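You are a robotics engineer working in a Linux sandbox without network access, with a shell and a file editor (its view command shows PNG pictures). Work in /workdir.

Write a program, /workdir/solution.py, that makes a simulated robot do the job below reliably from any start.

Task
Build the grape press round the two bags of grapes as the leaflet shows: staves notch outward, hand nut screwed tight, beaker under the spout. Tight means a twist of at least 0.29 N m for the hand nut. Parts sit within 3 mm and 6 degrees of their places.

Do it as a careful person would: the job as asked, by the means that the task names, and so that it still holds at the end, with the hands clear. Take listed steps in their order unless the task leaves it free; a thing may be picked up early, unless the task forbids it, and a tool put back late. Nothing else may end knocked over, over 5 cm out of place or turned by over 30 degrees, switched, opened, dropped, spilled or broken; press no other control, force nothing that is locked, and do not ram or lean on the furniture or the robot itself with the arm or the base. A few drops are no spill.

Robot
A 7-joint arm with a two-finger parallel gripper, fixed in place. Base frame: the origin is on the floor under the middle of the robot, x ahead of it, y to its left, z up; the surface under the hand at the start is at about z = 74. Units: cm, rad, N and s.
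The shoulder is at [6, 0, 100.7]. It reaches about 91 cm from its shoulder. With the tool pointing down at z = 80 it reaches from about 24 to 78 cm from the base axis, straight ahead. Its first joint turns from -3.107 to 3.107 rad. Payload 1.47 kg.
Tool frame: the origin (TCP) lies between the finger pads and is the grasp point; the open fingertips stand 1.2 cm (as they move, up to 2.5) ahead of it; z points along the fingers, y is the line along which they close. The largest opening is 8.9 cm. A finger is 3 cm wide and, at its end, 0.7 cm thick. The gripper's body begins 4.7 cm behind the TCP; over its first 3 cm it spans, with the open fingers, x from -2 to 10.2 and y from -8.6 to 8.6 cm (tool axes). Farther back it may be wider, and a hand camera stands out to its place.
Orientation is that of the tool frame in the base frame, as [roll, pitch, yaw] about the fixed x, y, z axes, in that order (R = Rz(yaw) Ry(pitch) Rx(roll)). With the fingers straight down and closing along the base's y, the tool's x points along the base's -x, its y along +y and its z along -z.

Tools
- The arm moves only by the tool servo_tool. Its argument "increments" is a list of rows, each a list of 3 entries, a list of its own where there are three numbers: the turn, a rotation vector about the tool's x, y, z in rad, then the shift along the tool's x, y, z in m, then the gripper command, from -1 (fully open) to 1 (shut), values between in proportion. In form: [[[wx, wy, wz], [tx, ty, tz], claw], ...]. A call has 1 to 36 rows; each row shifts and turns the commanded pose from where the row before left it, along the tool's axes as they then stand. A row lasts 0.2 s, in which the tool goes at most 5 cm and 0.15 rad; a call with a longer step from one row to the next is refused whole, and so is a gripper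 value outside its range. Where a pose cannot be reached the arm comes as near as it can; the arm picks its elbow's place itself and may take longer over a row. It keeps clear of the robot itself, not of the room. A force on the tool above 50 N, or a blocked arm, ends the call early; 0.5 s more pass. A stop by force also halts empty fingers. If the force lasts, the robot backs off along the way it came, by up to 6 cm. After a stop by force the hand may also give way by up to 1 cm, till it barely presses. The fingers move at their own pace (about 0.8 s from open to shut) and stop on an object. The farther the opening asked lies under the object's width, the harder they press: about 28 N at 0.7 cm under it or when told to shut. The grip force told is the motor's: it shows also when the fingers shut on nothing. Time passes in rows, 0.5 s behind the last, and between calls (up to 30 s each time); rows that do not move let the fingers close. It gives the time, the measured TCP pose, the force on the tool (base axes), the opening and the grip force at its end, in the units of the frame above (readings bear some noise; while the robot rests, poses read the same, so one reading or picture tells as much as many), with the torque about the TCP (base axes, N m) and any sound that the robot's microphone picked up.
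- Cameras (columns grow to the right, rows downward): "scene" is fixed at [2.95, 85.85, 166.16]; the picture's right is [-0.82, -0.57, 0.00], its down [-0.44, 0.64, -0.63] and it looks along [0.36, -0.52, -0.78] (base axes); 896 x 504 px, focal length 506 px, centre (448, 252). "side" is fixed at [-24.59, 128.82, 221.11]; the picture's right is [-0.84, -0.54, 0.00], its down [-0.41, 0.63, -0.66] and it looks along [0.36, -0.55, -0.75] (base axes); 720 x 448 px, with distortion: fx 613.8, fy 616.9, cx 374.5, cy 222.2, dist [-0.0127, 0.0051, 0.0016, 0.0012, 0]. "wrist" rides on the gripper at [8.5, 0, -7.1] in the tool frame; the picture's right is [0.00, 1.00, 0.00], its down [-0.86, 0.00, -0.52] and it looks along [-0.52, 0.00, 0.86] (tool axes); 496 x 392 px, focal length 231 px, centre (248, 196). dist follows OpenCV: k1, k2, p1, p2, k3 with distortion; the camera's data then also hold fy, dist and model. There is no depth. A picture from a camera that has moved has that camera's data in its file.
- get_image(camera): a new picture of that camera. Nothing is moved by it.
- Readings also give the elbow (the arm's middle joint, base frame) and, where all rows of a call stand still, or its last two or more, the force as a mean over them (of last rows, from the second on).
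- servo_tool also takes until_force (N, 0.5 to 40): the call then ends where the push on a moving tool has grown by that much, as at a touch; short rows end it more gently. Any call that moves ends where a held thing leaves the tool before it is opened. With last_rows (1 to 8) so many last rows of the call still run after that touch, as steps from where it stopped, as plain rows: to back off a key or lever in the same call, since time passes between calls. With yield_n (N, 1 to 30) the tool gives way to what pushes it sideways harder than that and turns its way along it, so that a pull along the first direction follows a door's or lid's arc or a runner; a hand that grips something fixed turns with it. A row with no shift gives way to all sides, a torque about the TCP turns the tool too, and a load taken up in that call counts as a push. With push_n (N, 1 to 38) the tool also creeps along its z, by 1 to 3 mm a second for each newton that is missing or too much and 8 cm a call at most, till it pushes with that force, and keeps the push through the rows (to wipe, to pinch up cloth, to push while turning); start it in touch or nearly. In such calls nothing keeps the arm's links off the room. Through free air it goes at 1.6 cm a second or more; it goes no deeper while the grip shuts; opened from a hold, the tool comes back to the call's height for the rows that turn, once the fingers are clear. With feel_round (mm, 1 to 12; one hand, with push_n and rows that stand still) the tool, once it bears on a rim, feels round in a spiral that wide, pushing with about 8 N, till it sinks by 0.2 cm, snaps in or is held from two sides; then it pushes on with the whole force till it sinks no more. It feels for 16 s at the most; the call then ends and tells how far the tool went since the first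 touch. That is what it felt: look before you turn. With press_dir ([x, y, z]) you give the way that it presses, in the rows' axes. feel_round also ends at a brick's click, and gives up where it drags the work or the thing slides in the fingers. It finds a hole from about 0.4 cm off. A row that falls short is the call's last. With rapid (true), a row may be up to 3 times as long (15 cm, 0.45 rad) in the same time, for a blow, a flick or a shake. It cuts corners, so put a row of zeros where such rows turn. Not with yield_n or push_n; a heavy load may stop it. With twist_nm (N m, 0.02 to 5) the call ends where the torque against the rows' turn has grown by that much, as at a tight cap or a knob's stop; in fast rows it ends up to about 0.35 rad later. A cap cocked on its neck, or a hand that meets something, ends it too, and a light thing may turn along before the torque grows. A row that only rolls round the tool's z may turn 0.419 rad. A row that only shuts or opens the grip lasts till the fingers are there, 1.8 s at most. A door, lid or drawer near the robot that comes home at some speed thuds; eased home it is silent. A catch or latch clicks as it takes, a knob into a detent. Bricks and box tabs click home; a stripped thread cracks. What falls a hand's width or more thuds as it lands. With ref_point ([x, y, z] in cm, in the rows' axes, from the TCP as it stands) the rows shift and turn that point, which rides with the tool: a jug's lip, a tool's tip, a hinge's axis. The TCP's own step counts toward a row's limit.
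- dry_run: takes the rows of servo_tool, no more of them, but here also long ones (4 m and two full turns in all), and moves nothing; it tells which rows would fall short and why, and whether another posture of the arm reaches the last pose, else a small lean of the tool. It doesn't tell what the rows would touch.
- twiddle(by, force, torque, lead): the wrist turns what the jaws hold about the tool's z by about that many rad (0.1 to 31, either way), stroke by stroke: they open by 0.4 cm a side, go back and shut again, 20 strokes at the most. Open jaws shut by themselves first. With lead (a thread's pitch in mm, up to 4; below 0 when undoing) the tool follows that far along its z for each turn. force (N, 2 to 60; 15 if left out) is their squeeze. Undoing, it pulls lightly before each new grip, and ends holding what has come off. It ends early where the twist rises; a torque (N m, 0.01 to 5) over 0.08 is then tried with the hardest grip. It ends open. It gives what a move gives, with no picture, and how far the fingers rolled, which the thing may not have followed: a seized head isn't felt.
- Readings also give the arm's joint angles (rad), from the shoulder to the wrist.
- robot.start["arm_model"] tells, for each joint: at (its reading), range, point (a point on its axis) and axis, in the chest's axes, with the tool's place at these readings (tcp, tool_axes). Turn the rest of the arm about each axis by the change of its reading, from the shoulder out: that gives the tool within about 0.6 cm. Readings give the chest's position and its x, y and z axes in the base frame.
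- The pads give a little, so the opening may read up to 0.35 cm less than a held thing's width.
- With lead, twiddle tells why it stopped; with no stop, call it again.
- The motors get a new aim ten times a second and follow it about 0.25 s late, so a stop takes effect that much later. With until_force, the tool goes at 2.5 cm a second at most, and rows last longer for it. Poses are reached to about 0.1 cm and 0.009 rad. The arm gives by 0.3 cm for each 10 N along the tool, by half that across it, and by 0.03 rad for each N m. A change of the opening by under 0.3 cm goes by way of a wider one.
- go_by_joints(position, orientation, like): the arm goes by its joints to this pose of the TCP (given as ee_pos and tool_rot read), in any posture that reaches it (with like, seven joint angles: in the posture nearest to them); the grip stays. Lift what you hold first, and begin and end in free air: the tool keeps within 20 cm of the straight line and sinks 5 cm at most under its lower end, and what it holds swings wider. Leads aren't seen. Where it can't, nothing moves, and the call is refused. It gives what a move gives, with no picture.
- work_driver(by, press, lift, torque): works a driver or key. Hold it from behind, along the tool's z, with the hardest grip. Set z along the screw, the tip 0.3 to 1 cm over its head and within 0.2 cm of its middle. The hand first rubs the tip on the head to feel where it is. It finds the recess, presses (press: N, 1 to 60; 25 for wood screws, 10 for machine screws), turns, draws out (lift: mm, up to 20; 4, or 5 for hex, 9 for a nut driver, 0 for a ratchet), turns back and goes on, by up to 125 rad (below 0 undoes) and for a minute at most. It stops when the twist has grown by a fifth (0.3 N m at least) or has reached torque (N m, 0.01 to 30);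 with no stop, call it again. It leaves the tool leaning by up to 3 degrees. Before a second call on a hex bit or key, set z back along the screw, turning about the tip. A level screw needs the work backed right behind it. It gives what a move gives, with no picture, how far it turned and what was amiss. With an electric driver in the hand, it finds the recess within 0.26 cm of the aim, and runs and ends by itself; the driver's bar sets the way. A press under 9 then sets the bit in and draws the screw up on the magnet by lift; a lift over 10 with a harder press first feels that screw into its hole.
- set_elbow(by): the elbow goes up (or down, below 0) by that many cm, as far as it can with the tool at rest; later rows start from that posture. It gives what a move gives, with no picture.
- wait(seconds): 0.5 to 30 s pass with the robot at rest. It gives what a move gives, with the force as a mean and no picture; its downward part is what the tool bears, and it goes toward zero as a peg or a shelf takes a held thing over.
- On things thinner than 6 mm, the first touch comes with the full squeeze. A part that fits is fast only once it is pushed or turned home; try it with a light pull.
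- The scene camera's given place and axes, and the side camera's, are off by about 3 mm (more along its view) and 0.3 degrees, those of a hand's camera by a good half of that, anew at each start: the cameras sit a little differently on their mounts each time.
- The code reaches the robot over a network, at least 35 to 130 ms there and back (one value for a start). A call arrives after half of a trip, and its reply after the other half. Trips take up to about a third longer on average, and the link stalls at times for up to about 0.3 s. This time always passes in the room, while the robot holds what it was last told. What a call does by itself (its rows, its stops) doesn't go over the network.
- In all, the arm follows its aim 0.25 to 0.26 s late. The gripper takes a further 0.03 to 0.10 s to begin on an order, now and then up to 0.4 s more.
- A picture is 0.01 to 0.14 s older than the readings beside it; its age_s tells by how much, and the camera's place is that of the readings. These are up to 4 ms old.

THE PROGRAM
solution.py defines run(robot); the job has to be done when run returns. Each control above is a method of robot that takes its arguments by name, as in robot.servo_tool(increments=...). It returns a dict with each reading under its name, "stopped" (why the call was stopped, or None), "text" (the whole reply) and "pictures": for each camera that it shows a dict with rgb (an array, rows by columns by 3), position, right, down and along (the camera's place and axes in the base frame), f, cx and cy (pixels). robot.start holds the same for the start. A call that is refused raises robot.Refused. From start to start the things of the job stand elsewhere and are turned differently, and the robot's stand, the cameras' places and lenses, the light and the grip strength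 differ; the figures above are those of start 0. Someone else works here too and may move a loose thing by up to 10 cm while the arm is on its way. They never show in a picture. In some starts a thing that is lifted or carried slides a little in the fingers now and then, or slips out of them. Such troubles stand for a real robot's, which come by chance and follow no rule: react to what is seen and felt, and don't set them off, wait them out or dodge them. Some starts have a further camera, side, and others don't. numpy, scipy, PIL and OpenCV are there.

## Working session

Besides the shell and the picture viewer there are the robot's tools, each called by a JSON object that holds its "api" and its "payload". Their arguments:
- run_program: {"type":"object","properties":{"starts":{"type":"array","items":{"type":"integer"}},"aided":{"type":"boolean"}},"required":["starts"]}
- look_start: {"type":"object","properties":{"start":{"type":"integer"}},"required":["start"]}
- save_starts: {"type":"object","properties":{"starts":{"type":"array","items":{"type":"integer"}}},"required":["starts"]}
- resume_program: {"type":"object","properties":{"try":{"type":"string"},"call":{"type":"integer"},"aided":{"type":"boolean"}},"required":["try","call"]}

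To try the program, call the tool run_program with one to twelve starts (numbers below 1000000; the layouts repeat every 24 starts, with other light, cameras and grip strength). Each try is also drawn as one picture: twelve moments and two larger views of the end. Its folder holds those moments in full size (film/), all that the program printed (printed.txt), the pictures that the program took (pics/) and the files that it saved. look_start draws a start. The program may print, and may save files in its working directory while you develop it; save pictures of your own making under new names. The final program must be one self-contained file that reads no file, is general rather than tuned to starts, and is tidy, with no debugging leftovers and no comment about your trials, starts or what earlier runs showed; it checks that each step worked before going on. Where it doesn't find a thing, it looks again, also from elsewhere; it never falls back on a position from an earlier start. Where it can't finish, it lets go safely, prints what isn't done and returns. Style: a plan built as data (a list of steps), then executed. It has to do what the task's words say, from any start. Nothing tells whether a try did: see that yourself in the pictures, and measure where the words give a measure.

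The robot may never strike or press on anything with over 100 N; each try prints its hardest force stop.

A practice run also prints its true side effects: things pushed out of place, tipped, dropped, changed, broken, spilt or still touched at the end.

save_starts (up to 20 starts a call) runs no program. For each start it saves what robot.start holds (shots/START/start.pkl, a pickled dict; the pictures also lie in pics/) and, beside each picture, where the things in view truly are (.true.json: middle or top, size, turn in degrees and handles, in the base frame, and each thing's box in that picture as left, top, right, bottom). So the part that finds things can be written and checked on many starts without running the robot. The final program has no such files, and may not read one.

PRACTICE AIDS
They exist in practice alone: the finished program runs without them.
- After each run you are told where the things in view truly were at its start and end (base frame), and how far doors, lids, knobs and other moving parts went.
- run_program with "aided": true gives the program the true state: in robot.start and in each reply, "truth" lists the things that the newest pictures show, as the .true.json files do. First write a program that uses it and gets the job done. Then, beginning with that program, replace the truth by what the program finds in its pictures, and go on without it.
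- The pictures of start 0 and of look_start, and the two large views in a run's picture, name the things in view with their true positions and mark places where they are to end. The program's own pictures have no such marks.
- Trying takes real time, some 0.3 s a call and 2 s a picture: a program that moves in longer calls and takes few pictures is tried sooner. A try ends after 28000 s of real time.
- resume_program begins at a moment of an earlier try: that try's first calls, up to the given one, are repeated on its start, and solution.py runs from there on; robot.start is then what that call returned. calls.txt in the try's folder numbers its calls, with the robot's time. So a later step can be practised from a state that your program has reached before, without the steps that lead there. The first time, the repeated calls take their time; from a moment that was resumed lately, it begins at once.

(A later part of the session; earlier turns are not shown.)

```bash
cd /workdir/dev; cat src/g_job.py
```

```text
# ---------------------------------------------------------------- the plan

@dataclass(eq=False)
class Step:
    """Bring a part of a kind to a place on the press, along a way of offsets that ends there.

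    With a `twist` it is then screwed down till it takes that torque. With `slack` it is let go that much early.
    """
    title: str
    kind: Kind
    place: np.ndarray
    way: tuple
    twist: float = 0.0
    slack: float = 0.0
    seat: Seat = None
    part: Part = None
    attempts: int = 0


def spun(angle, way):
    return tuple(moved(turn(z=angle), way))


FLOOR = 7.2
PLAN = [
    Step("beaker under the spout", BEAKER, shift(11.35, 0, BOARD), ((2.6, 0, 8), (2.6, 0, 0.75), (0, 0, 0.75))),
    *(Step(f"bag {k + 1}", BAG, turn(z=k * pi) @ shift(0, 2.67, FLOOR),
           spun(k * pi, ((0, 1.5, 6), (0, 1, 2.8), (0, 0, 2.6)))) for k in range(2)),
    *(Step(f"stave {k + 1}", STAVE, turn(z=k * pi / 4) @ shift(0, -5.45, FLOOR),
           ((0, 0, 9.5), (0, 0, 1.5)), slack=1.0) for k in range(8)),
    Step("hoop", HOOP, shift(z=FLOOR + 7.2), ((0, 0, 8), (0, 0, 2.6))),
    *(Step(f"half plate {k + 1}", PLATE, turn(z=k * pi) @ shift(0, 2.65, FLOOR + 5.8),
           spun(k * pi, ((0, 1.5, 6), (0, 0, 4.5), (0, 0, 3.9)))) for k in range(2)),
    *(Step(f"block {k + 1}", BLOCK, turn(z=k * pi) @ shift(1.82, 0, FLOOR + 8.4) @ ENDWISE,
           spun(k * pi, ((1, 0, 4.5), (0, 0, 3), (0, 0, 1.3)))) for k in range(2)),
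    Step("disc", DISC, shift(z=FLOOR + 10.6), ((0, 0, 5.5), (0, 0, 3.7))),
    Step("washer", WASHER, shift(z=FLOOR + 11.8), ((0, 0, 4.3), (0, 0, 2.5))),
    Step("hand nut", NUT, shift(z=FLOOR + 12.3), ((0, 0, 3.8), (0, 0, 2.75)), twist=0.42),
]

# ---------------------------------------------------------------- carrying the plan out

PITCH_MM = 1.75
SLIDES = np.array([shift(z=z) @ turn(y=a) for z, a in product(np.arange(0, 2.7, 0.1), np.arange(-0.81, 0.82, 0.03))])
PAD = np.array(list(product(np.linspace(-1.4, 1.4, 5), [0], (-0.2, -1))))
ASIDE = [(0, 0), (0, 0), (0.08, 0), (-0.08, 0), (0, 0.08), (0, -0.08), (0.18, 0), (-0.18, 0), (0.1, 0.12),
         (-0.1, -0.12), (0.32, 0), (-0.32, 0)]
FIXTURES = {RACK: (-28, -11), TRAY: (32, -3), LEAFLET: (0, 22)}
SURVEY = [(-32, -3, -0.8), (-32, -3, 0.8), (10, 0, 1.6), (38, 0, 2.3), (38, 0, -2.3), (10, 0, -1.6)]


class Worker:
    """Looks, grips and places.

    `load` holds the part in the fingers, with its pose in the tool frame; `trail` the poses that
    lead the hand out of a tight place; `lost` the kinds and last places of the missing parts.
    """

    def __init__(self, robot, plan):
        self.robot, self.arm, self.plan = robot, Arm(robot), plan
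        self.mount = inv(self.arm.pose) @ camera_pose(robot.start["pictures"]["wrist"])
        self.scene, self.load, self.width, self.trail = None, [], 0, []
        self.lost, self.searched, self.swing = [], True, 0

    # ---- looking

    def snap(self):
        picture = self.robot.get_image(camera="wrist")["pictures"]["wrist"]
        return View(picture, self.arm.pose @ self.mount, self.arm.hand())

    def look(self, target, distance, side, slant=0.4):
        """Takes a picture of a point from a free place that has it in sight."""
        for pose in viewpoints(self.arm, self.mount, target, distance, side, slant)[:150]:
            hand = self.arm.hand(pose)
            if self.scene is None:
                poses = [pose] if hand.lowest > TABLE + 24 else None
            elif hand.lowest > CRUISE and self.scene.clearance(hand, self.scene.bodies(), 3) > 2.5:
                poses = route(self.arm, self.scene, pose, self.load)
            else:
                poses = None
            if poses:
                self.follow(poses)
                return self.snap()
        if distance < 40:
            return self.look(target, distance + 10, side, slant / 2)
        raise Trouble("there is no place to look from")

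    def sight_press(self):
        """A picture of the press's bowl, sought where the fixed camera sees red and then all around."""
        self.arm.glide(shift(z=max(0, TABLE + 34 - self.arm.pose[2, 3])) @ self.arm.pose)
        picture = self.robot.start["pictures"]["scene"]
        place, area = red_patch(View(picture, camera_pose(picture)))
        around = [np.r_[circle(55, 1, side)[0], TABLE + 12] for side in (0, 0.6, -0.6, 1.2, -1.2)]
        for target in [place, *around] if area else around:
            view = self.look(target, 32, bearing(target - self.arm.shoulder) + 1.6)
            place, area = red_patch(view)
            if area > 60 and norm(place - target) > 10:
                view = self.look(place, 32, bearing(place - self.arm.shoulder) + 1.6)
            if area > 60:
                return view
        raise Trouble("the press is not to be seen")

    def find_press(self):
        """Finds the press, and with it how the hand camera sits."""
        view = self.sight_press()
        place = red_patch(view)[0]
        side = bearing(place - self.arm.shoulder)
        poses = scatter(lattice(place, 3, 0.75), [np.eye(4)], np.arange(48) * pi / 24)
        views = [view] + [self.look(place + [0, 0, 1.5], 27, side + a) for a in (2.6, 0.6, -0.8, -2.4)]
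        poses = [fit(PRESS, pose, views, leeway=STANDING)
                 for pose in search(PRESS, poses, views, 8, stray=(0.3, 0.3, 0, 0, 0, 0.05))]
        pose = max((pose @ turn(z=k * pi / 4) for pose in poses for k in range(8)),
                   key=lambda pose: support(PRESS, pose, views))
        pose = calibrate(PRESS, pose, views)
        if support(PRESS, pose, views) < 0.4:
            raise Trouble("the press does not show clearly")
        self.mount = inv(view.hand.pose) @ view.pose
        self.scene = Scene(pose)
        self.scene.find_fixture(LEAFLET, FIXTURES[LEAFLET], views)
        return views

    def survey(self):
        """Pictures of the whole bench, each time from other sides."""
        press, side = self.scene.press, bearing(self.scene.press[:, 0]) + self.swing
        self.swing += 1.0
        return [self.look(moved(press, [x, y, 1]), 37, side + swing) for x, y, swing in SURVEY]

    def take_stock(self):
        """Finds the press, what stands around it, and all parts."""
        views = self.find_press()
        for reach in (15, 22, 30):
            views += self.survey()
            for shape, side in FIXTURES.items():
                self.scene.find_fixture(shape, side, views, reach)
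            if all(shape in self.scene.fixtures for shape in FIXTURES):
                break
        else:
            self.scene = None
            raise Trouble("the rack, the tray or the leaflet is not to be seen")
        scene = self.scene
        for step in self.plan:
            step.seat = Seat(step.kind, scene.press @ step.place, step.way @ scene.press[:3, :3].T, step.slack)
            scene.seats.append(step.seat)
        scene.find_staves(views)
        self.lost = [(step.kind, None) for step in self.plan]
        for stave in scene.parts:
            self.lost.remove((stave.kind, None))
        self.spot_lost(views)

    def spot_lost(self, views, place=None):
        """Seeks the missing parts in some pictures, all over the bench or around a place."""
        spots = self.scene.spots()
        perches = spots[:0]
        if place is not None:
            off = norm((spots - place)[:, :2], axis=1)
            spots, perches = spots[off < 24], self.scene.perches(spots[off < 15])
        for part in self.scene.find_parts([kind for kind, _ in self.lost], spots, perches, views):
            _, last_place = self.lost.pop([kind for kind, _ in self.lost].index(part.kind))
            part.doubted = last_place is not None
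        self.searched = not self.lost

    def search_around(self, place, count):
        """Seeks the missing parts around a place, in so many pictures from all sides."""
        self.swing += 0.5
        height = 9 if norm((place - self.scene.press[:3, 3])[:2]) < 12 else 4
        views = [self.look(np.r_[place[:2], TABLE + height], 29, self.swing + k * 2 * pi / count, 0.85 - 0.45 * (k % 2))
                 for k in range(count)]
        for part in self.review(views):
            if not self.scene.seat_near(part):
                self.lose(part, part.middle)
        self.spot_lost(views, place)

    def find_lost(self):
        """Seeks the missing parts where they were last seen, then all over the bench, then at the press."""
        for place in [place for _, place in self.lost if place is not None]:
            if self.lost:
                self.search_around(place, 6)
        if self.lost:
            self.spot_lost(self.survey())
        if self.lost:
            self.search_around(self.scene.press[:3, 3], 8)
        self.searched = True

    def lose(self, part, place):
        self.scene.parts.remove(part)
        self.lost.append((part.kind, place))
        self.searched = False

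    def review(self, views):
        """Marks and gives the parts that seem to have moved."""
        stirred = [part for part in self.scene.parts if self.scene.stirred(part, views)]
        for part in stirred:
            part.doubted = True
        return stirred

    def inspect(self, part):
        """Looks at a part from two sides and notes where it is now."""
        scene = self.scene
        sides = bearing(part.middle - self.arm.shoulder) + np.arange(12) * pi / 6
        level_axis = part.pose[:3, np.abs(part.pose[2, :3]).argmin()]
        awkward = 2 * np.cos(2 * (sides - sides[0])) + 4 * (part.kind is STAVE) * np.cos(4 * (sides - bearing(level_axis)))
        for slant in (0.62, 1.0):
            eyes = part.middle + 21 * np.c_[circle(np.sin(slant), 12, sides[0]), np.full(12, np.cos(slant))]
            merit = np.array([len(scene.in_sight(part, eye)) for eye in eyes]) - awkward
            if np.sort(merit)[-3] > 12 or part.lowest > TABLE + FLOOR - 1:
                break
        pairs = merit + merit[:, None] - 30 * np.maximum(np.cos(sides - sides[:, None]), -0.3)
        views = [self.look(part.middle, 21, sides[k], slant) for k in divmod(pairs.argmax(), 12)]
        if scene.examine(part, views) < min(0.32 + 0.1 * part.misses, 0.52):
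            scene.phantoms.append(part)
            self.lose(part, part.middle)
            raise Trouble(f"the {part.kind.name} is not where it was")
        self.review(views)
        part.doubted = False
        return views

    # ---- moving

    def expect(self, stopped):
        """Raises trouble if the load is gone or a move was stopped."""
        if self.load and self.arm.opening < max(self.width - 1, 0.3 * self.width):
            place = (self.arm.before + self.arm.pose)[:3, 3] / 2
            self.lose(self.let_go(), place)
            raise Trouble("the part slipped out of the fingers")
        if stopped:
            raise Trouble(stopped.split(";")[0])

    def follow(self, poses):
        for pose in poses:
            self.expect(self.arm.jump(pose))

    def travel(self, pose):
        poses = route(self.arm, self.scene, pose, self.load)
        if not poses:
            raise Trouble("there is no free way")
        self.follow(poses)

    def creep(self, pose, force=6):
        self.expect(self.arm.glide(pose, 0.5, until_force=force))

    def enter(self, pose):
        """Creeps into a tight place and keeps the way back in mind."""
        self.trail.append(self.arm.aim)
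        self.creep(pose)

    def withdraw(self):
        while self.trail:
            self.creep(self.trail[-1], 14)
            self.trail.pop()

    def recover(self):
        """Gets the hand clear and empty. A part that catches on the way out is left where it is."""
        try:
            self.withdraw()
        except Trouble:
            if self.load:
                self.let_go()
            elif self.trail:
                self.trail.pop()
            raise
        if self.load:
            part = self.load[0]
            self.see_held(part)
            aside = elsewhere(self.arm, self.scene, part, None, self.width)
            if not aside:
                raise Trouble(f"there is no place to put the {part.kind.name} down")
            self.put(part, aside[0].seat, wary=False)

    # ---- handling

    def pick(self, part, start, grip, views):
        """Takes a last look at a part, grips it and lifts it."""
        arm, scene = self.arm, self.scene
        tool, pose, opening = start.hold(grip)
        in_part, self.width = inv(pose) @ tool, start.widths[grip]
        scene.shunned.append(tool)
        arm.grip(opening)
        self.travel(tool @ shift(z=-4.5))
        view, others = self.snap(), scene.bodies(part)
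        pose, _ = scene.settle(part.kind, pose, views + [view], others, (2, 1.5))
        part.misses += 1
        if len(scene.in_sight(part, view.eye)) > 12 and scene.trust(part.kind, pose, [view], others) < 0.17:
            raise Trouble(f"the {part.kind.name} has moved")
        part.doubted = True
        self.enter(pose @ in_part)
        arm.grip(0)
        if not max(self.width - 0.5, 0.1) < arm.opening < self.width + 0.35:
            arm.grip(opening)
            raise Trouble(f"the fingers missed the {part.kind.name}")
        if part.kind is NUT and norm((part.middle - scene.press[:3, 3])[:2]) < 0.5:
            self.loosen(opening)
        scene.parts.remove(part)
        off = unscrew(shift(z=-1.5) @ inv(arm.pose) @ arm.aim @ shift(z=1.5))
        part.pose = shift(z=1.5) @ screw(off * [1, 0, 1, 0, 1, 0]) @ shift(z=-1.5) @ inv(in_part)
        self.load, part.gripped, part.tight, part.misses = [part], part.pose, False, 0
        self.trail = [shift(*offset) @ arm.aim for offset in start.seat.way]
        self.withdraw()
        scene.shunned.pop()
        for above in raised(arm, arm.aim, self.load, CRUISE):
            self.travel(above)
        self.see_held(part)

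    def see_held(self, part):
        """Notes how a part sits in the fingers, where it may have slid or turned. Gives how sure that is."""
        view, others, tool = self.snap(), self.scene.bodies(), self.arm.pose
        pads = tool @ shift(z=1.5) @ turn(y=np.arctan2(-tool[2, 0], -tool[2, 2]))
        known = [tool @ part.pose, tool @ part.gripped]
        poses = np.vstack([pads @ SLIDES @ inv(pads) @ pose for pose in known])
        touched = moved(tool @ shift(z=fingertip(self.arm.opening)), PAD)
        poses = poses[[part.shape.distance(moved(inv(pose), touched)).min() < 0.1 for pose in poses]]
        scores, shifts = likeness(part.shape, poses, [view], 3), norm((poses - known[0]) * [5, 5, 5, 1], axis=(1, 2))
        poses = [*known, *leaders(part.shape, poses, scores, 7, 0.5), *leaders(part.shape, poses, scores * (shifts < 1.5), 3, 0.3)]
        poses = [fit(part.shape, pose, [view], (5, 3, 2, 1.5), others, (0.07, 0.02, 0.1, 0.01, 0.03, 0.01), pads)
                 for pose in poses]
        scores = np.array([support(part.shape, pose, [view], others) for pose in poses])
        scores[2:] *= [gap(Body(part.shape, pose), others) > -0.3 for pose in poses[2:]]
        changes = np.array([min(np.dot(apart(pose, old), [1, 5]) for old in known) for pose in poses])
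        best = np.argmin(np.where(scores >= 0.72 * scores.max(), changes - 3 * scores, np.inf))
        part.pose = inv(tool) @ poses[best]
        return scores[best]

    def carry(self, part, seat, wary):
        """Brings a held part to the start of a seat's way. Gives the twin of the seat that its grip allows."""
        for _ in range(4):
            holds = Holds(self.arm, self.scene, part, seat, False, self.width)
            if shared_grip(holds, holds) is None:
                break
            tool, pose, _ = holds.hold(0)
            self.travel(shift(*seat.way[0]) @ tool)
            sure = self.see_held(part) > 0.3
            if np.dot(apart(tool @ part.pose, pose), [1, 5]) < 0.3 if sure else not wary:
                return pose
        raise Trouble(f"the {part.kind.name} sits askew in the fingers")

    def lower(self, part, goal, seat):
        """Lowers a held part the last bit into a seat. While it catches at the rim, it tries a little aside."""
        arm, height = self.arm, seat.way[-1, 2]
        across = unit(arm.pose[:3, 1] * [1, 1, 0])
        for x, y in ASIDE:
            self.see_held(part)
            tool = shift(*(x * np.cross(across, [0, 0, 1]) + y * across)) @ goal @ inv(part.pose)
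            if apart(tool, arm.aim)[1] > 0.2:
                break
            self.creep(shift(z=height - 0.1) @ tool, 10)
            self.trail.append(arm.aim)
            arm.glide(shift(z=-0.15 if seat.slack else -0.8) @ tool, 0.15, until_force=12 if seat.slack else 8)
            self.expect(None)
            if moved(arm.pose @ part.pose - goal, part.shape.middle)[2] < max(0.3, height - 1.5, seat.slack / 2):
                return
            self.creep(self.trail.pop(), 15)
        raise Trouble(f"the {part.kind.name} does not go in")

    def tighten(self, twist):
        """Screws the nut between the fingers down. Tells if it took the twist."""
        for _ in range(5):
            stopped = self.arm.call("twiddle", by=20, lead=PITCH_MM, torque=twist)
            self.arm.aim = self.arm.pose
            if stopped:
                return "torque asked" in stopped
        return False

    def loosen(self, opening):
        """Screws the nut between the fingers off the spindle."""
        for _ in range(4):
            self.arm.call("twiddle", by=-20, lead=-PITCH_MM, force=40, torque=0.8)
            self.arm.aim = self.arm.pose
            if self.arm.opening < self.width + 0.2:
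                return
        self.arm.grip(opening)
        raise Trouble("the hand nut does not come off")

    def put(self, part, seat, twist=0.0, wary=True):
        """Sets a held part down in a seat, lets go and comes out again."""
        goal = self.carry(part, seat, wary)
        self.scene.shunned.append(goal @ inv(part.pose))
        for offset in seat.way[1:]:
            self.enter(shift(*offset) @ goal @ inv(part.pose))
        self.lower(part, goal, seat)
        self.scene.shunned.pop()
        part.tight = twist > 0 and self.tighten(twist)
        self.let_go()
        self.trail = [shift(*offset) @ self.arm.aim for offset in seat.way_out]
        self.withdraw()

    def drag(self, part):
        """Sets the shut fingertips on a part that cannot be gripped, and slides it into the open."""
        arm = self.arm
        tool, way = dragging(arm, self.scene, part)
        arm.grip(0)
        self.travel(shift(z=0.6) @ tool @ shift(z=-4.5))
        self.enter(shift(z=0.6) @ tool)
        self.lose(part, part.middle + way[-1] / 2)
        arm.glide(shift(z=-0.5) @ tool, 0.15, until_force=4)
        for step in np.diff(way, axis=0):
            if arm.glide(shift(*step) @ arm.aim, 0.3, push_n=7, press_dir=(-tool[2, :3]).tolist(), until_force=15):
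                break
        self.trail = [shift(z=0.8) @ arm.pose @ shift(z=-back) for back in (4.5, 0)]
        self.withdraw()

    def let_go(self):
        part = self.load.pop()
        part.pose, part.doubted = self.arm.pose @ part.pose, True
        self.scene.parts.append(part)
        self.arm.grip(max(self.width + 0.3, self.arm.opening))
        return part

    # ---- steps

    def in_place(self, step):
        """Whether a step's part was last seen at its place."""
        if not self.scene or step.part not in self.scene.parts or (step.twist and not step.part.tight):
            return False
        pose = step.kind.nearest_twin(step.part.pose, step.seat.pose)
        return norm(step.part.middle - step.seat.middle) < 0.27 and apart(pose, step.seat.pose)[1] < 0.09

    def done(self, step):
        return self.in_place(step) and not step.part.doubted

    def loose_parts(self):
        placed = [step.part for step in self.plan if self.in_place(step)]
        return [part for part in self.scene.parts if part not in placed]

    def holds(self, part, ignored=()):
        """The grips on a part where it is. From a seat it leaves by that seat's way."""
        seat = self.scene.seat_near(part)
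        way = seat.way if seat else escape(self.scene, part, self.scene.bodies(part, *self.loose_parts()))
        return Holds(self.arm, self.scene, part, Seat(part.kind, part.pose, way), ignored=ignored)

    def clear_away(self, parts):
        """Moves the first of some parts that can be gripped to a free place, or else drags one."""
        if not parts:
            raise Trouble("the hand has no room")
        for part in parts:
            views = self.inspect(part)
            start = self.holds(part)
            aside = shared_grip(start, start) is not None and elsewhere(self.arm, self.scene, part, start)
            if aside:
                self.pick(part, start, aside[1], views)
                return self.put(part, aside[0].seat, wary=False)
        return self.drag(parts[0])

    def neighbours(self, body, part, reach):
        """The other loose parts within reach of a body, the nearest first."""
        gaps = {other: gap(body, [other], reach) for other in self.loose_parts() if other is not part}
        return sorted((other for other in gaps if gaps[other] < reach), key=gaps.get)

    def bring(self, step, views):
        """Brings a step's part to its place or nearer to that: onto a stopover, or by making room for it."""
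        arm, scene, part = self.arm, self.scene, step.part
        end = Holds(arm, scene, part, step.seat, False)
        earlier = [other.part for other in self.plan[:self.plan.index(step) + 1]]
        in_way = [other for other in scene.parts if other not in earlier and any(
            gap(step.seat.shifted(offset), [other]) < 0.15 for offset in waypoints(step.seat.way))]
        if in_way:
            return self.clear_away(sorted(in_way, key=lambda other: -other.lowest))
        if shared_grip(end, end) is None:
            return self.clear_away(self.neighbours(step.seat, part, 8))
        start = self.holds(part)
        if shared_grip(start, start) is None:
            near = self.neighbours(part, part, 8)
            start = self.holds(part, near)
            return self.drag(part) if shared_grip(start, start) is None else self.clear_away(near)
        there, grip = end, shared_grip(start, end)
        if grip is None:
            there, grip = stopover(arm, scene, part, start, end) or elsewhere(arm, scene, part, start) or (None, None)
        if grip is None:
            return self.clear_away(self.neighbours(part, part, 15))
        self.pick(part, start, grip, views)
        self.put(part, there.seat, step.twist if there is end else 0.0)

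    def choose(self, step):
        """The part for a step: the nearest loose one of its kind."""
        loose = [part for part in self.loose_parts() if part.kind is step.kind]
        if not loose:
            self.searched = False
            raise Trouble(f"no {step.kind.name} is to be seen")
        return min(loose, key=lambda part: norm(part.middle - step.seat.middle))

    def attempt(self, step):
        """Looks at a step's part and, unless it is in place, works on it."""
        if self.scene is None:
            self.take_stock()
        self.recover()
        if self.lost and not self.searched:
            self.find_lost()
        for part in self.loose_parts():
            if part.doubted and part is not step.part:
                self.inspect(part)
        if step.part not in self.scene.parts:
            step.part = self.choose(step)
        views = self.inspect(step.part)
        if not self.in_place(step):
            self.bring(step, views)

    def build(self):
        """Works at the first step that is not done, till none is left or one keeps failing."""
        while step := next((step for step in self.plan if not self.done(step)), None):
            step.attempts += 1
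            if step.attempts > 22:
                return
            try:
                self.attempt(step)
            except Trouble as trouble:
                print(f"{step.title}: {trouble}")

    def leave(self):
        """Lets go of whatever is still held and lifts the hand clear."""
        for _ in range(4):
            try:
                self.recover()
                break
            except Trouble as trouble:
                print(f"leaving: {trouble}")
        if self.load:
            self.arm.glide(shift(z=TABLE - self.arm.aim[2, 3]) @ self.arm.aim, 0.5, until_force=4)
            self.let_go()
        self.arm.glide(shift(z=max(0, TABLE + 30 - self.arm.aim[2, 3])) @ self.arm.aim, until_force=15)


def run(robot):
    worker = Worker(robot, [copy(step) for step in PLAN])
    worker.build()
    worker.leave()
    undone = [step.title for step in worker.plan if not worker.done(step)]
    print("Not done: " + ", ".join(undone) if undone else "The press is built and the hand nut is tight.")
```

```bash
cd /workdir/dev; cat src/e_arm.py src/f_plan.py
```

```text
# ---------------------------------------------------------------- the arm

class Trouble(Exception):
    """A step did not work out."""


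class Arm:
    """The robot's readings, its kinematics and its plain moves.

    `aim` is the commanded pose. After a stop it is `adrift`: known only roughly.
    """

    def __init__(self, robot):
        self.robot = robot
        model = robot.start["arm_model"]
        chest = shift(*robot.start["chest position"])
        chest[:3, :3] = np.transpose(robot.start["chest axes"])
        self.rest, self.limits = np.array(model["at"]), np.array(model["range"])
        self.pivots = moved(chest, model["point"])
        self.axes = unit(np.array(model["axis"]) @ chest[:3, :3].T)
        self.rest_pose = shift(*moved(chest, model["tcp"]))
        self.rest_pose[:3, :3] = Rotation.from_matrix(
            chest[:3, :3] @ np.transpose(model["tool_axes"])).as_matrix()
        self.shoulder = self.pivots[1]
        self.note(robot.start)
        self.aim = self.before = self.pose
        self.adrift = False
        self.widest = max(self.opening, 8.8)
        self.claw = -1.0

    def note(self, reply):
        self.pose = shift(*reply["ee_pos"])
        self.pose[:3, :3] = Rotation.from_euler("xyz", reply["tool_rot"]).as_matrix()
        self.joints = np.array(reply["joint angles"])
        self.opening, self.force = reply["opening"], np.array(reply["ft_force"])
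        self.reply = reply
        return reply

    def hand(self, pose=None, opening=None):
        opening = self.opening if opening is None else opening
        return Body(hand_shape(round(opening, 1)), self.pose if pose is None else pose)

    def forward(self, joints):
        """The tool poses for rows of joint angles, with each joint's pivot and axis."""
        chain, pivots, axes = np.tile(np.eye(4), (len(joints), 1, 1)), [], []
        for pivot, axis, angles in zip(self.pivots, self.axes, (joints - self.rest).T):
            pivots.append(chain[:, :3, :3] @ pivot + chain[:, :3, 3])
            axes.append(chain[:, :3, :3] @ axis)
            link = np.tile(np.eye(4), (len(joints), 1, 1))
            link[:, :3, :3] = Rotation.from_rotvec(np.outer(angles, axis)).as_matrix()
            link[:, :3, 3] = pivot - link[:, :3, :3] @ pivot
            chain = chain @ link
        return chain @ self.rest_pose, np.stack(pivots, axis=1), np.stack(axes, axis=1)

    def solve(self, poses):
        """The joint angles of tool poses with the elbow up, and which poses are in easy reach."""
        poses = np.reshape(poses, (-1, 4, 4))
        joints = np.tile([0, 0.2, 0, 1.9, 0, 1.0, 0], (len(poses), 1))
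        joints[:, 0] = bearing((poses[:, :3, 3] - 25 * poses[:, :3, 2] - self.shoulder).T)
        joints[:, 6] = wrap(joints[:, 0] - bearing(poses[:, :3, 1].T) - pi / 2)
        busy = np.arange(len(poses))
        for _ in range(16):
            reached, pivots, axes = self.forward(joints[busy])
            twist = Rotation.from_matrix(poses[busy, :3, :3] @ reached[:, :3, :3].swapaxes(1, 2))
            error = np.c_[(poses[busy, :3, 3] - reached[:, :3, 3]) / 30, twist.as_rotvec()]
            rows = np.dstack([np.cross(axes, reached[:, None, :3, 3] - pivots) / 30, axes])
            rows[:, 2] = 0
            step = np.linalg.solve(rows @ rows.swapaxes(1, 2) + 1e-3 * np.eye(7), rows @ error[..., None])[..., 0]
            joints[busy] += step / np.maximum(1, np.abs(step).max(axis=1, keepdims=True) / 0.5)
            busy = busy[np.abs(error).max(axis=1) > 1e-3]
            if not len(busy):
                break
        joints = wrap(joints - [0, 0, 0, 1.5, 0, 0, 0]) + [0, 0, 0, 1.5, 0, 0, 0]
        spare = np.array([0.1, 0.1, 0.1, 0.02, 0.1, 0.1, 0.06])
        easy = ((joints > self.limits[:, 0] + spare) & (joints < self.limits[:, 1] - spare)).all(axis=1)
        easy &= (joints[:, 3] > 0.62) & (joints[:, 5] > 0.15) & (np.abs(joints[:, 4]) < 1.9)
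        easy[busy] = False
        return joints, easy

    def stretch(self, poses):
        """About how far the wrist is from the shoulder, and how far the last joint is turned."""
        flange = poses[..., :3, 3] - 24.7 * poses[..., :3, 2] - self.shoulder
        x, y, z = np.moveaxis(np.einsum("...i,...ij->...j", flange, poses[..., :3, :3]), -1, 0)
        return np.hypot(np.hypot(x, y) - 7.6, z), np.abs(np.arctan2(y, x))

    def links(self, joints):
        """Balls along the forearm and the wrist."""
        elbow, wrist, flange = self.forward(joints[None])[1][0, [3, 4, 6]]
        return [Body(BALL, shift(*point)) for point in (*np.linspace(elbow, wrist, 6), (wrist + flange) / 2)]

    def call(self, tool, **arguments):
        """Runs one of the robot's controls. Gives why it was stopped, if it was."""
        self.before = self.pose
        try:
            return self.note(getattr(self.robot, tool)(**arguments))["stopped"]
        except self.robot.Refused as refusal:
            raise Trouble(f"the robot refused: {refusal}") from refusal

    def jump(self, pose):
        """Goes to a pose by the joints or, if the robot finds no such way, along it in straight pieces."""
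        joints = self.solve(pose)[0][0]
        try:
            stopped = self.call("go_by_joints", position=pose[:3, 3].tolist(), like=joints.tolist(),
                                orientation=Rotation.from_matrix(pose[:3, :3]).as_euler("xyz").tolist())
        except Trouble:
            path = np.linspace(self.joints, joints, int(np.abs(joints - self.joints).max() / 0.3) + 2)[1:]
            return next(filter(None, map(self.glide, [*self.forward(path)[0][:-1], pose])), None)
        self.aim, self.adrift = self.pose if stopped else pose, bool(stopped)
        return stopped

    def glide(self, pose, step=2.0, **options):
        """Goes straight to a pose in steps of that many cm."""
        six = unscrew(inv(self.aim) @ pose)
        count = min(36, int(max(norm(six[:3]) / step, norm(six[3:]) / min(0.12, 0.1 * step))) + 1)
        rows = [[(six[3:] / count).tolist(),
                 (six[:3] @ turn(*six[3:] * i / count)[:3, :3] / count / 100).tolist(), self.claw]
                for i in range(count)]
        stopped = self.call("servo_tool", increments=rows, **options)
        if stopped:
            gone, scale = unscrew(inv(self.aim) @ self.pose), np.repeat([1, 100], 3)
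            pose = self.aim @ screw(six * np.clip(gone * scale @ six / (six * scale @ six + 1e-9), 0, 1))
            self.adrift = True
        elif self.adrift:
            pose = shift(*0.4 * (self.pose - pose)[:3, 3]) @ pose
        self.aim = pose if apart(self.pose, pose)[0] < 0.6 else self.pose
        return stopped

    def grip(self, opening):
        self.claw = float(np.clip(1 - 2 * opening / self.widest, -1, 1))
        return self.call("servo_tool", increments=[[[0, 0, 0], [0, 0, 0], self.claw]] * 3)


# ---------------------------------------------------------------- choosing grips and routes

CRUISE = TABLE + 8.5
EASINGS = ((0, 0), (0, 0.1), (0, 0.2), (2, 0), (2, 0.3), (5, 0), (5, 0.4), (10, 0), (10, 0.4), (16, 0), (-5, 0), (-10, 0))


def waypoints(way, step=1.5):
    """Points along a way that ends at the origin, from its end outward."""
    corners = np.array([*way, (0, 0, 0)], float)[::-1]
    return np.vstack([np.linspace(a, b, int(norm(b - a) / step) + 1, endpoint=False)
                      for a, b in zip(corners, corners[1:])] + [corners[-1]])


def escape(scene, part, fixed):
    """The way to lift a part: straight up or, from under something fixed, first aside."""
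    least = min(gap(part, fixed), 0) - 0.15

    def free(way, margin):
        above = [np.add(way[0], (0, 0, z)) for z in range(0, 14, 2)]
        return (all(gap(part.shifted(offset), fixed) > least for offset in waypoints(way, 0.7))
                and all(gap(part.shifted(offset), fixed) > margin for offset in above))

    outward = bearing(part.middle - scene.press[:3, 3])
    asides = [circle(reach, 1, outward + swing)[0] for reach in (2, 4, 6, 9) for swing in (0, 0.8, -0.8, 1.6, -1.6, pi)]
    ways = (((*aside, 4), (*aside, 0.3)) for aside in asides)
    return LIFT if free(LIFT, least) else next((way for way in ways if free(way, 0.8)), LIFT)


class Holds:
    """What it costs to hold a part at a seat, for each of its twins and grips.

    The hand has to be free along the seat's way. To pick the part up it also comes in along its fingers.
    A part that is `held` at some width has one grip only, and that may be a closer fit.
    """

    def __init__(self, arm, scene, part, seat, picking=True, held=None, ignored=()):
        self.arm, self.scene, self.picking, self.margin = arm, scene, picking, -0.08 if held else 0.1
        self.seat, self.others = seat, scene.bodies(part, *ignored)
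        offsets = np.vstack([waypoints(seat.way), waypoints(seat.way_out)])
        self.offsets = np.unique(offsets[:, ::-1], axis=0)[:, ::-1]
        self.grips, self.widths, self.grip_cost = part.kind.grips
        last = seat.shifted((0, 0, seat.slack))
        self.touchy = self.others if held else [last, *self.others]
        if held:
            self.grips, self.widths, self.grip_cost = inv(part.pose)[None], np.array([held]), np.zeros(1)
        self.poses = last.pose @ part.kind.twins
        tools = self.poses[:, None] @ self.grips
        reach, roll = arm.stretch(tools)
        lean = np.arccos(np.clip(-tools[..., 2, 2], -1, 1))
        self.cost = (0.5 * lean + lean ** 2 + 2 * np.abs(tools[..., 2, 1]) + 0.03 * roll ** 2
                     + 0.15 * np.maximum(reach - 60, 0) + 2 * np.maximum(roll - 2.6, 0))
        for tool in scene.shunned:
            self.cost += 1.5 * np.exp(-np.sum(((tools - tool) * [2, 2, 2, 0.5]) ** 2, axis=(2, 3)))
        self.cost[(reach > 65) | (lean > 1.35)] = np.inf
        for width in set(self.widths):
            some = np.isfinite(self.cost) & (self.widths == width)
            heights = tools[some][:, 2, :3] @ arm.hand(opening=width).shape.corners.T
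            floor = min(seat.lowest, TABLE + BOARD)
            self.cost[some] += np.where(heights.min(axis=1) + tools[some][:, 2, 3] > floor + self.margin - 0.1, 0, np.inf)
        self.least = self.cost.min(axis=0)
        self.openings = np.zeros(self.cost.shape)

    def clearance(self, tool, opening, stations):
        """The least room that the hand has at some stations. Less is needed below than beside it."""
        if self.scene.clearance(self.arm.hand(tool, opening), self.touchy, 0.1) < self.margin - 0.05:
            return -1
        least = 0.3
        for station in stations:
            if least > self.margin:
                least = self.scene.clearance(self.arm.hand(shift(z=0.2) @ station, opening), self.others, least)
        return least

    def check(self, grip):
        """Looks closely at a grip's cheapest twin and corrects its cost. Tells if that was done before."""
        at = self.cost[:, grip].argmin(), grip
        if self.openings[at]:
            return True
        tool, width = self.poses[at[0]] @ self.grips[grip], self.widths[grip]
        along = [shift(*offset) @ tool for offset in self.offsets]
        inward = [tool @ shift(z=-back) for back in (0, 1.5, 3, 4.5)] if self.picking else []
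        self.openings[at] = width + 0.3
        least = self.clearance(tool, self.openings[at], along + [shift(z=z) @ along[-1] for z in (2.5, 5)])
        if least > self.margin and self.picking:
            for spare in (1.6, 1.0, 0.6):
                self.openings[at] = min(width + spare, self.arm.widest)
                room = self.clearance(tool, self.openings[at], inward + [shift(z=z) @ inward[-1] for z in (2.5, 5)])
                if room > 0.15:
                    break
                self.cost[at] += 0.3
            least = min(least, room)
        if least > self.margin and self.in_reach([tool, along[-1], *inward[-1:]]):
            self.cost[at] += 4 * (0.3 - least) - 0.1
        else:
            self.cost[at] = np.inf
        self.least[grip] = self.cost[:, grip].min()
        return False

    def in_reach(self, tools):
        joints, easy = self.arm.solve(tools)
        return easy.all() and all(self.scene.clearance(ball, self.others) > 0.9 for ball in self.arm.links(joints[0]))

    def hold(self, grip):
        """The tool pose, the part's pose and the fingers' opening for a checked grip."""
        twin = self.cost[:, grip].argmin()
        return self.poses[twin] @ self.grips[grip], self.poses[twin], self.openings[twin, grip]


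def shared_grip(start, end):
    """The number of the cheapest grip that serves at both poses, if there is one."""
    while True:
        costs = start.grip_cost + start.least + end.least
        grip = costs.argmin()
        if np.isinf(costs[grip]):
            return None
        if end.check(grip) and start.check(grip):
            return grip


def free_spots(arm, scene, part, near):
    """The roomiest level places within easy reach where a part may be put down near a point."""
    spots, others = scene.spots(2), scene.bodies(part)
    x, y, _ = moved(inv(scene.press), spots).T
    radius = max(part.shape.high - part.shape.middle)
    room = np.min([y - BENCH_FRONT - 4, SIDE_WALL - 10 - x, x + 42, np.hypot(x - 13, y) - 6], axis=0)
    for body in others:
        points = moved(body.pose, body.shape.frame)
        points = points[isinstance(body, Part) | (points[:, 2] > TABLE + BOARD + 0.3), :2]
        if len(points):
            room = np.minimum(room, KDTree(points).query(spots[:, :2])[0])
        room[body.shape.distance(moved(inv(body.pose), spots + [0, 0, 1.5])) < 0] = 0
        room[norm(spots - body.middle, axis=1) < 6] = 0
    even = np.all([scene.ground(spots + [*aside, 0]) == spots[:, 2] for aside in circle(3.5, 12)], axis=0)
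    costs = (0.04 * norm(spots - near, axis=1) + 0.5 * np.maximum(radius + 7 - room, 0)
             + 0.3 * np.maximum(np.abs(norm((spots - arm.shoulder)[:, :2], axis=1) - 48) - 10, 0))
    order = np.argsort(costs)
    spots, chosen = spots[order[(even & (room > 0.8 * radius))[order]]], []
    while len(spots) and len(chosen) < 4:
        chosen.append(spots[0])
        spots = spots[norm(spots - spots[0], axis=1) > 8]
    return chosen


def parking(arm, scene, part, near, rests):
    """Seats near a point where a part may be put down. Staves may go into the rack."""
    others = [other for other in scene.parts if other is not part]
    strays = [other for other in others if not scene.seat_near(other)]
    for pocket in sorted(scene.pockets, key=lambda pocket: norm(pocket.middle - near)):
        if part.kind is STAVE and gap(pocket, others) > 0.5 and gap(pocket, strays, 4) > 3:
            for side in (0, pi):
                yield Seat(STAVE, pocket.pose @ turn(z=side), pocket.way)
    first = np.random.uniform(0, pi / 4)
    for rest, spot, yaw in product(rests, free_spots(arm, scene, part, near), np.arange(8) * pi / 4):
        if yaw < 2 * pi / part.kind.folds or abs(rest[2, 2]) < 0.999:
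            seat = Seat(part.kind, shift(*spot) @ turn(z=first + yaw) @ rest, ((0, 0, 5), (0, 0, 3)))
            if (np.ptp(scene.ground(moved(seat.pose, seat.shape.corners))) == 0
                    and gap(seat.shifted((0, 0, 1)), scene.bodies(part)) > 0.9):
                yield seat


def stopover(arm, scene, part, start, end):
    """The first of the places where a part must be gripped anew on its way, and the grip that takes it there."""
    stops = [start, end] + [Holds(arm, scene, part, seat)
                            for seat in parking(arm, scene, part, part.middle, part.kind.rests)]
    links, checked, changed = np.zeros((len(stops), len(stops))), {}, range(len(stops))
    while True:
        least = np.array([stop.least for stop in stops])
        for k in changed:
            links[k] = links[:, k] = 5 + (start.grip_cost + least[k] + least).min(axis=1)
        costs, onward = dijkstra(links, indices=1, return_predecessors=True)
        if np.isinf(costs[0]):
            return None
        changed = [0]
        while changed[-1] != 1:
            changed.append(onward[changed[-1]])
        legs = [leg for leg in zip(changed, changed[1:]) if leg not in checked]
        if not legs:
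            return stops[changed[1]], shared_grip(start, stops[changed[1]])
        for a, b in legs:
            checked[a, b] = shared_grip(stops[a], stops[b])


def elsewhere(arm, scene, part, start, held=None):
    """The first free place to which some grip takes a part, and that grip. At worst it topples there."""
    kind, pose = part.kind, arm.pose @ part.pose if held else part.pose
    toppling = [kind.resting(share * kind.nearest_down(pose) - pose[2, :3]) for share in (2.5, 1, 0.4, 0)]
    for seat in parking(arm, scene, part, pose[:3, 3], kind.rests + toppling):
        there = Holds(arm, scene, part, seat, False, held)
        grip = shared_grip(start or there, there)
        if grip is not None:
            return there, grip
    return None


def way_into_open(arm, scene, part):
    """Level offsets along which a part can slide to a place where the hand has room."""
    others, offsets = scene.bodies(part), lattice((0, 0), 17, 1, (0,)) @ scene.press[:3, :3].T
    places = part.middle + offsets
    places[:, 2] = scene.ground(places)
    play = np.array([scene.clearance(part.shifted(offset + [0, 0, 0.4]), others, 0.4) for offset in offsets])
    room = np.array([scene.clearance(Body(FUNNEL, shift(*place)), others, 0) for place in places])
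    here = len(offsets) // 2
    front = moved(inv(scene.press), places)[:, 1]
    free = (play > min(play[here], 0) - 0.3) & (front > min(BENCH_FRONT + 5, front[here] - 0.5))
    steps = norm(offsets - offsets[:, None], axis=2)
    lengths, back = dijkstra(steps * (steps < 1.5) * free * (2.2 - 3 * play - 0.2 * room), indices=here,
                             return_predecessors=True)
    too_far = np.maximum(norm((places - arm.shoulder)[:, :2], axis=1) - 62, 0)
    merit = 4 * room - 0.1 * lengths - 0.4 * too_far + np.random.normal(0, 0.2, len(room)) - 9 * (steps[here] < 2)
    way = [merit.argmax()]
    while way[-1] != here:
        way.append(back[way[-1]])
    return offsets[way[::-1]]


def dragging(arm, scene, part):
    """A tool pose with the shut fingertips on top of a part, and the offsets by which they can drag it."""
    random, others, way, drags = np.random.default_rng(), scene.bodies(part), way_into_open(arm, scene, part), {}
    tips = level(rectangle(-1.5, 1.5, -0.7, 0.7), fingertip(0))

    def free(tool):
        stations = [tool, *(shift(z=0.6) @ tool @ shift(z=-back) for back in (0, 2, 4.5))]
        return all(scene.clearance(arm.hand(station, 0), others, 0.4) > 0.35 for station in stations)

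    for _ in range(5000):
        column = moved(part.pose, random.choice(part.shape.core)) + np.outer(np.arange(0, 9, 0.05), [0, 0, 1])
        touch = column[part.shape.distance(moved(inv(part.pose), column)) < 0][-1]
        stance = turn(*random.normal(0, 0.55, 2)) @ turn(z=random.uniform(0, 2 * pi)) @ DOWN
        tool = shift(*touch) @ stance @ shift(*-tips[np.argmin(tips @ stance[2, :3])])
        tools = list(takewhile(free, (shift(*offset) @ tool for offset in way)))
        if len(tools) > 2 and gap(arm.hand(tool, 0), [part]) > -0.1:
            count = np.cumprod(arm.solve(tools)[1] & arm.solve(tools @ shift(z=-5))[1]).sum()
            if count > 2 and all(scene.clearance(ball, others) > 0.9 for ball in arm.links(arm.solve(tool)[0][0])):
                drags[count - norm(touch - part.middle) - 3 * stance[2, 2]] = tool, way[:count]
        if len(drags) > 25:
            break
    if not drags:
        raise Trouble(f"the hand cannot get at the {part.kind.name}")
    return drags[max(drags)]


def laden(arm, pose, load):
    """The hand and its load at a tool pose."""
    return [arm.hand(pose)] + [Body(part.shape, pose @ part.pose) for part in load]


def raised(arm, pose, load, height):
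    """As a list, the pose within reach that has hand and load above a height, unless they are there already."""
    rise = height - min(body.lowest for body in laden(arm, pose, load))
    if rise < 0.5:
        return []
    inward = unit((arm.shoulder - pose[:3, 3]) * [1, 1, 0])
    tries = np.array([shift(*pose[:3, 3] + inward * pull + [0, 0, rise]) @ turn(*np.cross([0, 0, lean], inward))
                      @ shift(*-pose[:3, 3]) @ pose for pull, lean in EASINGS])
    return list(tries[arm.solve(tries)[1]][:1])


def route(arm, scene, goal, load):
    """Poses that lead the hand and its load to a goal by the joints, no higher than need be."""
    others = scene.bodies()

    def survey(joints):
        pose = arm.forward(joints[None])[0][0]
        bodies = laden(arm, pose, load)
        room = min(scene.clearance(body, others, 2) for body in bodies + arm.links(joints))
        return pose, room, min(body.lowest for body in bodies)

    def clear(stops):
        ends, rooms, heights = zip(*map(survey, stops[[0, -1]]))
        for a, b in zip(stops, stops[1:]):
            for joints in np.linspace(a, b, int(np.abs(b - a) @ [25, 25, 15, 20, 12, 12, 4]) + 3)[1:]:
                pose, room, height = survey(joints)
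                gone, ahead = (np.dot(apart(pose, end), [0.2, 1.6]) - 0.2 for end in ends)
                if room < min(1.8, gone + min(rooms[0], 0), ahead) or height < min(CRUISE, *heights) - 0.6:
                    return False
        return True

    for height in CRUISE + np.array([0, 4, 8, 12, 15, 19, 24, 30]):
        poses = raised(arm, arm.pose, load, height) + raised(arm, goal, load, height) + [goal]
        joints, easy = arm.solve(poses)
        if easy.all() and clear(np.vstack([arm.joints, joints])):
            return poses
    return None


def viewpoints(arm, mount, target, distance, side, slant):
    """Tool poses that show a target from about that side and slant, the best first."""
    wish = np.array([-np.sin(slant) * np.cos(side), -np.sin(slant) * np.sin(side), -np.cos(slant)])
    outward = bearing(target - arm.shoulder)
    poses, costs = [], []
    for roll, lean, swing, ahead, far in product(np.arange(16) * pi / 8, (-0.25, 0, 0.25, 0.5, 0.75),
                                                 (-0.3, 0, 0.3), (0.45, 0.2), (1, 1.3)):
        pose = turn(z=outward) @ turn(swing, -lean, 0) @ turn(z=roll) @ DOWN
        sight = pose[:3, :3] @ [-np.sin(ahead), 0, np.cos(ahead)]
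        poses.append(shift(*(target - sight * distance * far - pose[:3, :3] @ mount[:3, 3])) @ pose)
        costs.append(3 * norm(sight - wish) + 0.6 * np.hypot(lean, swing) + 2 * far)
    joints, easy = arm.solve(poses)
    order = np.argsort(costs + 0.05 * np.abs(joints - arm.joints).max(axis=1))
    return np.array(poses)[order[easy[order]]]
```

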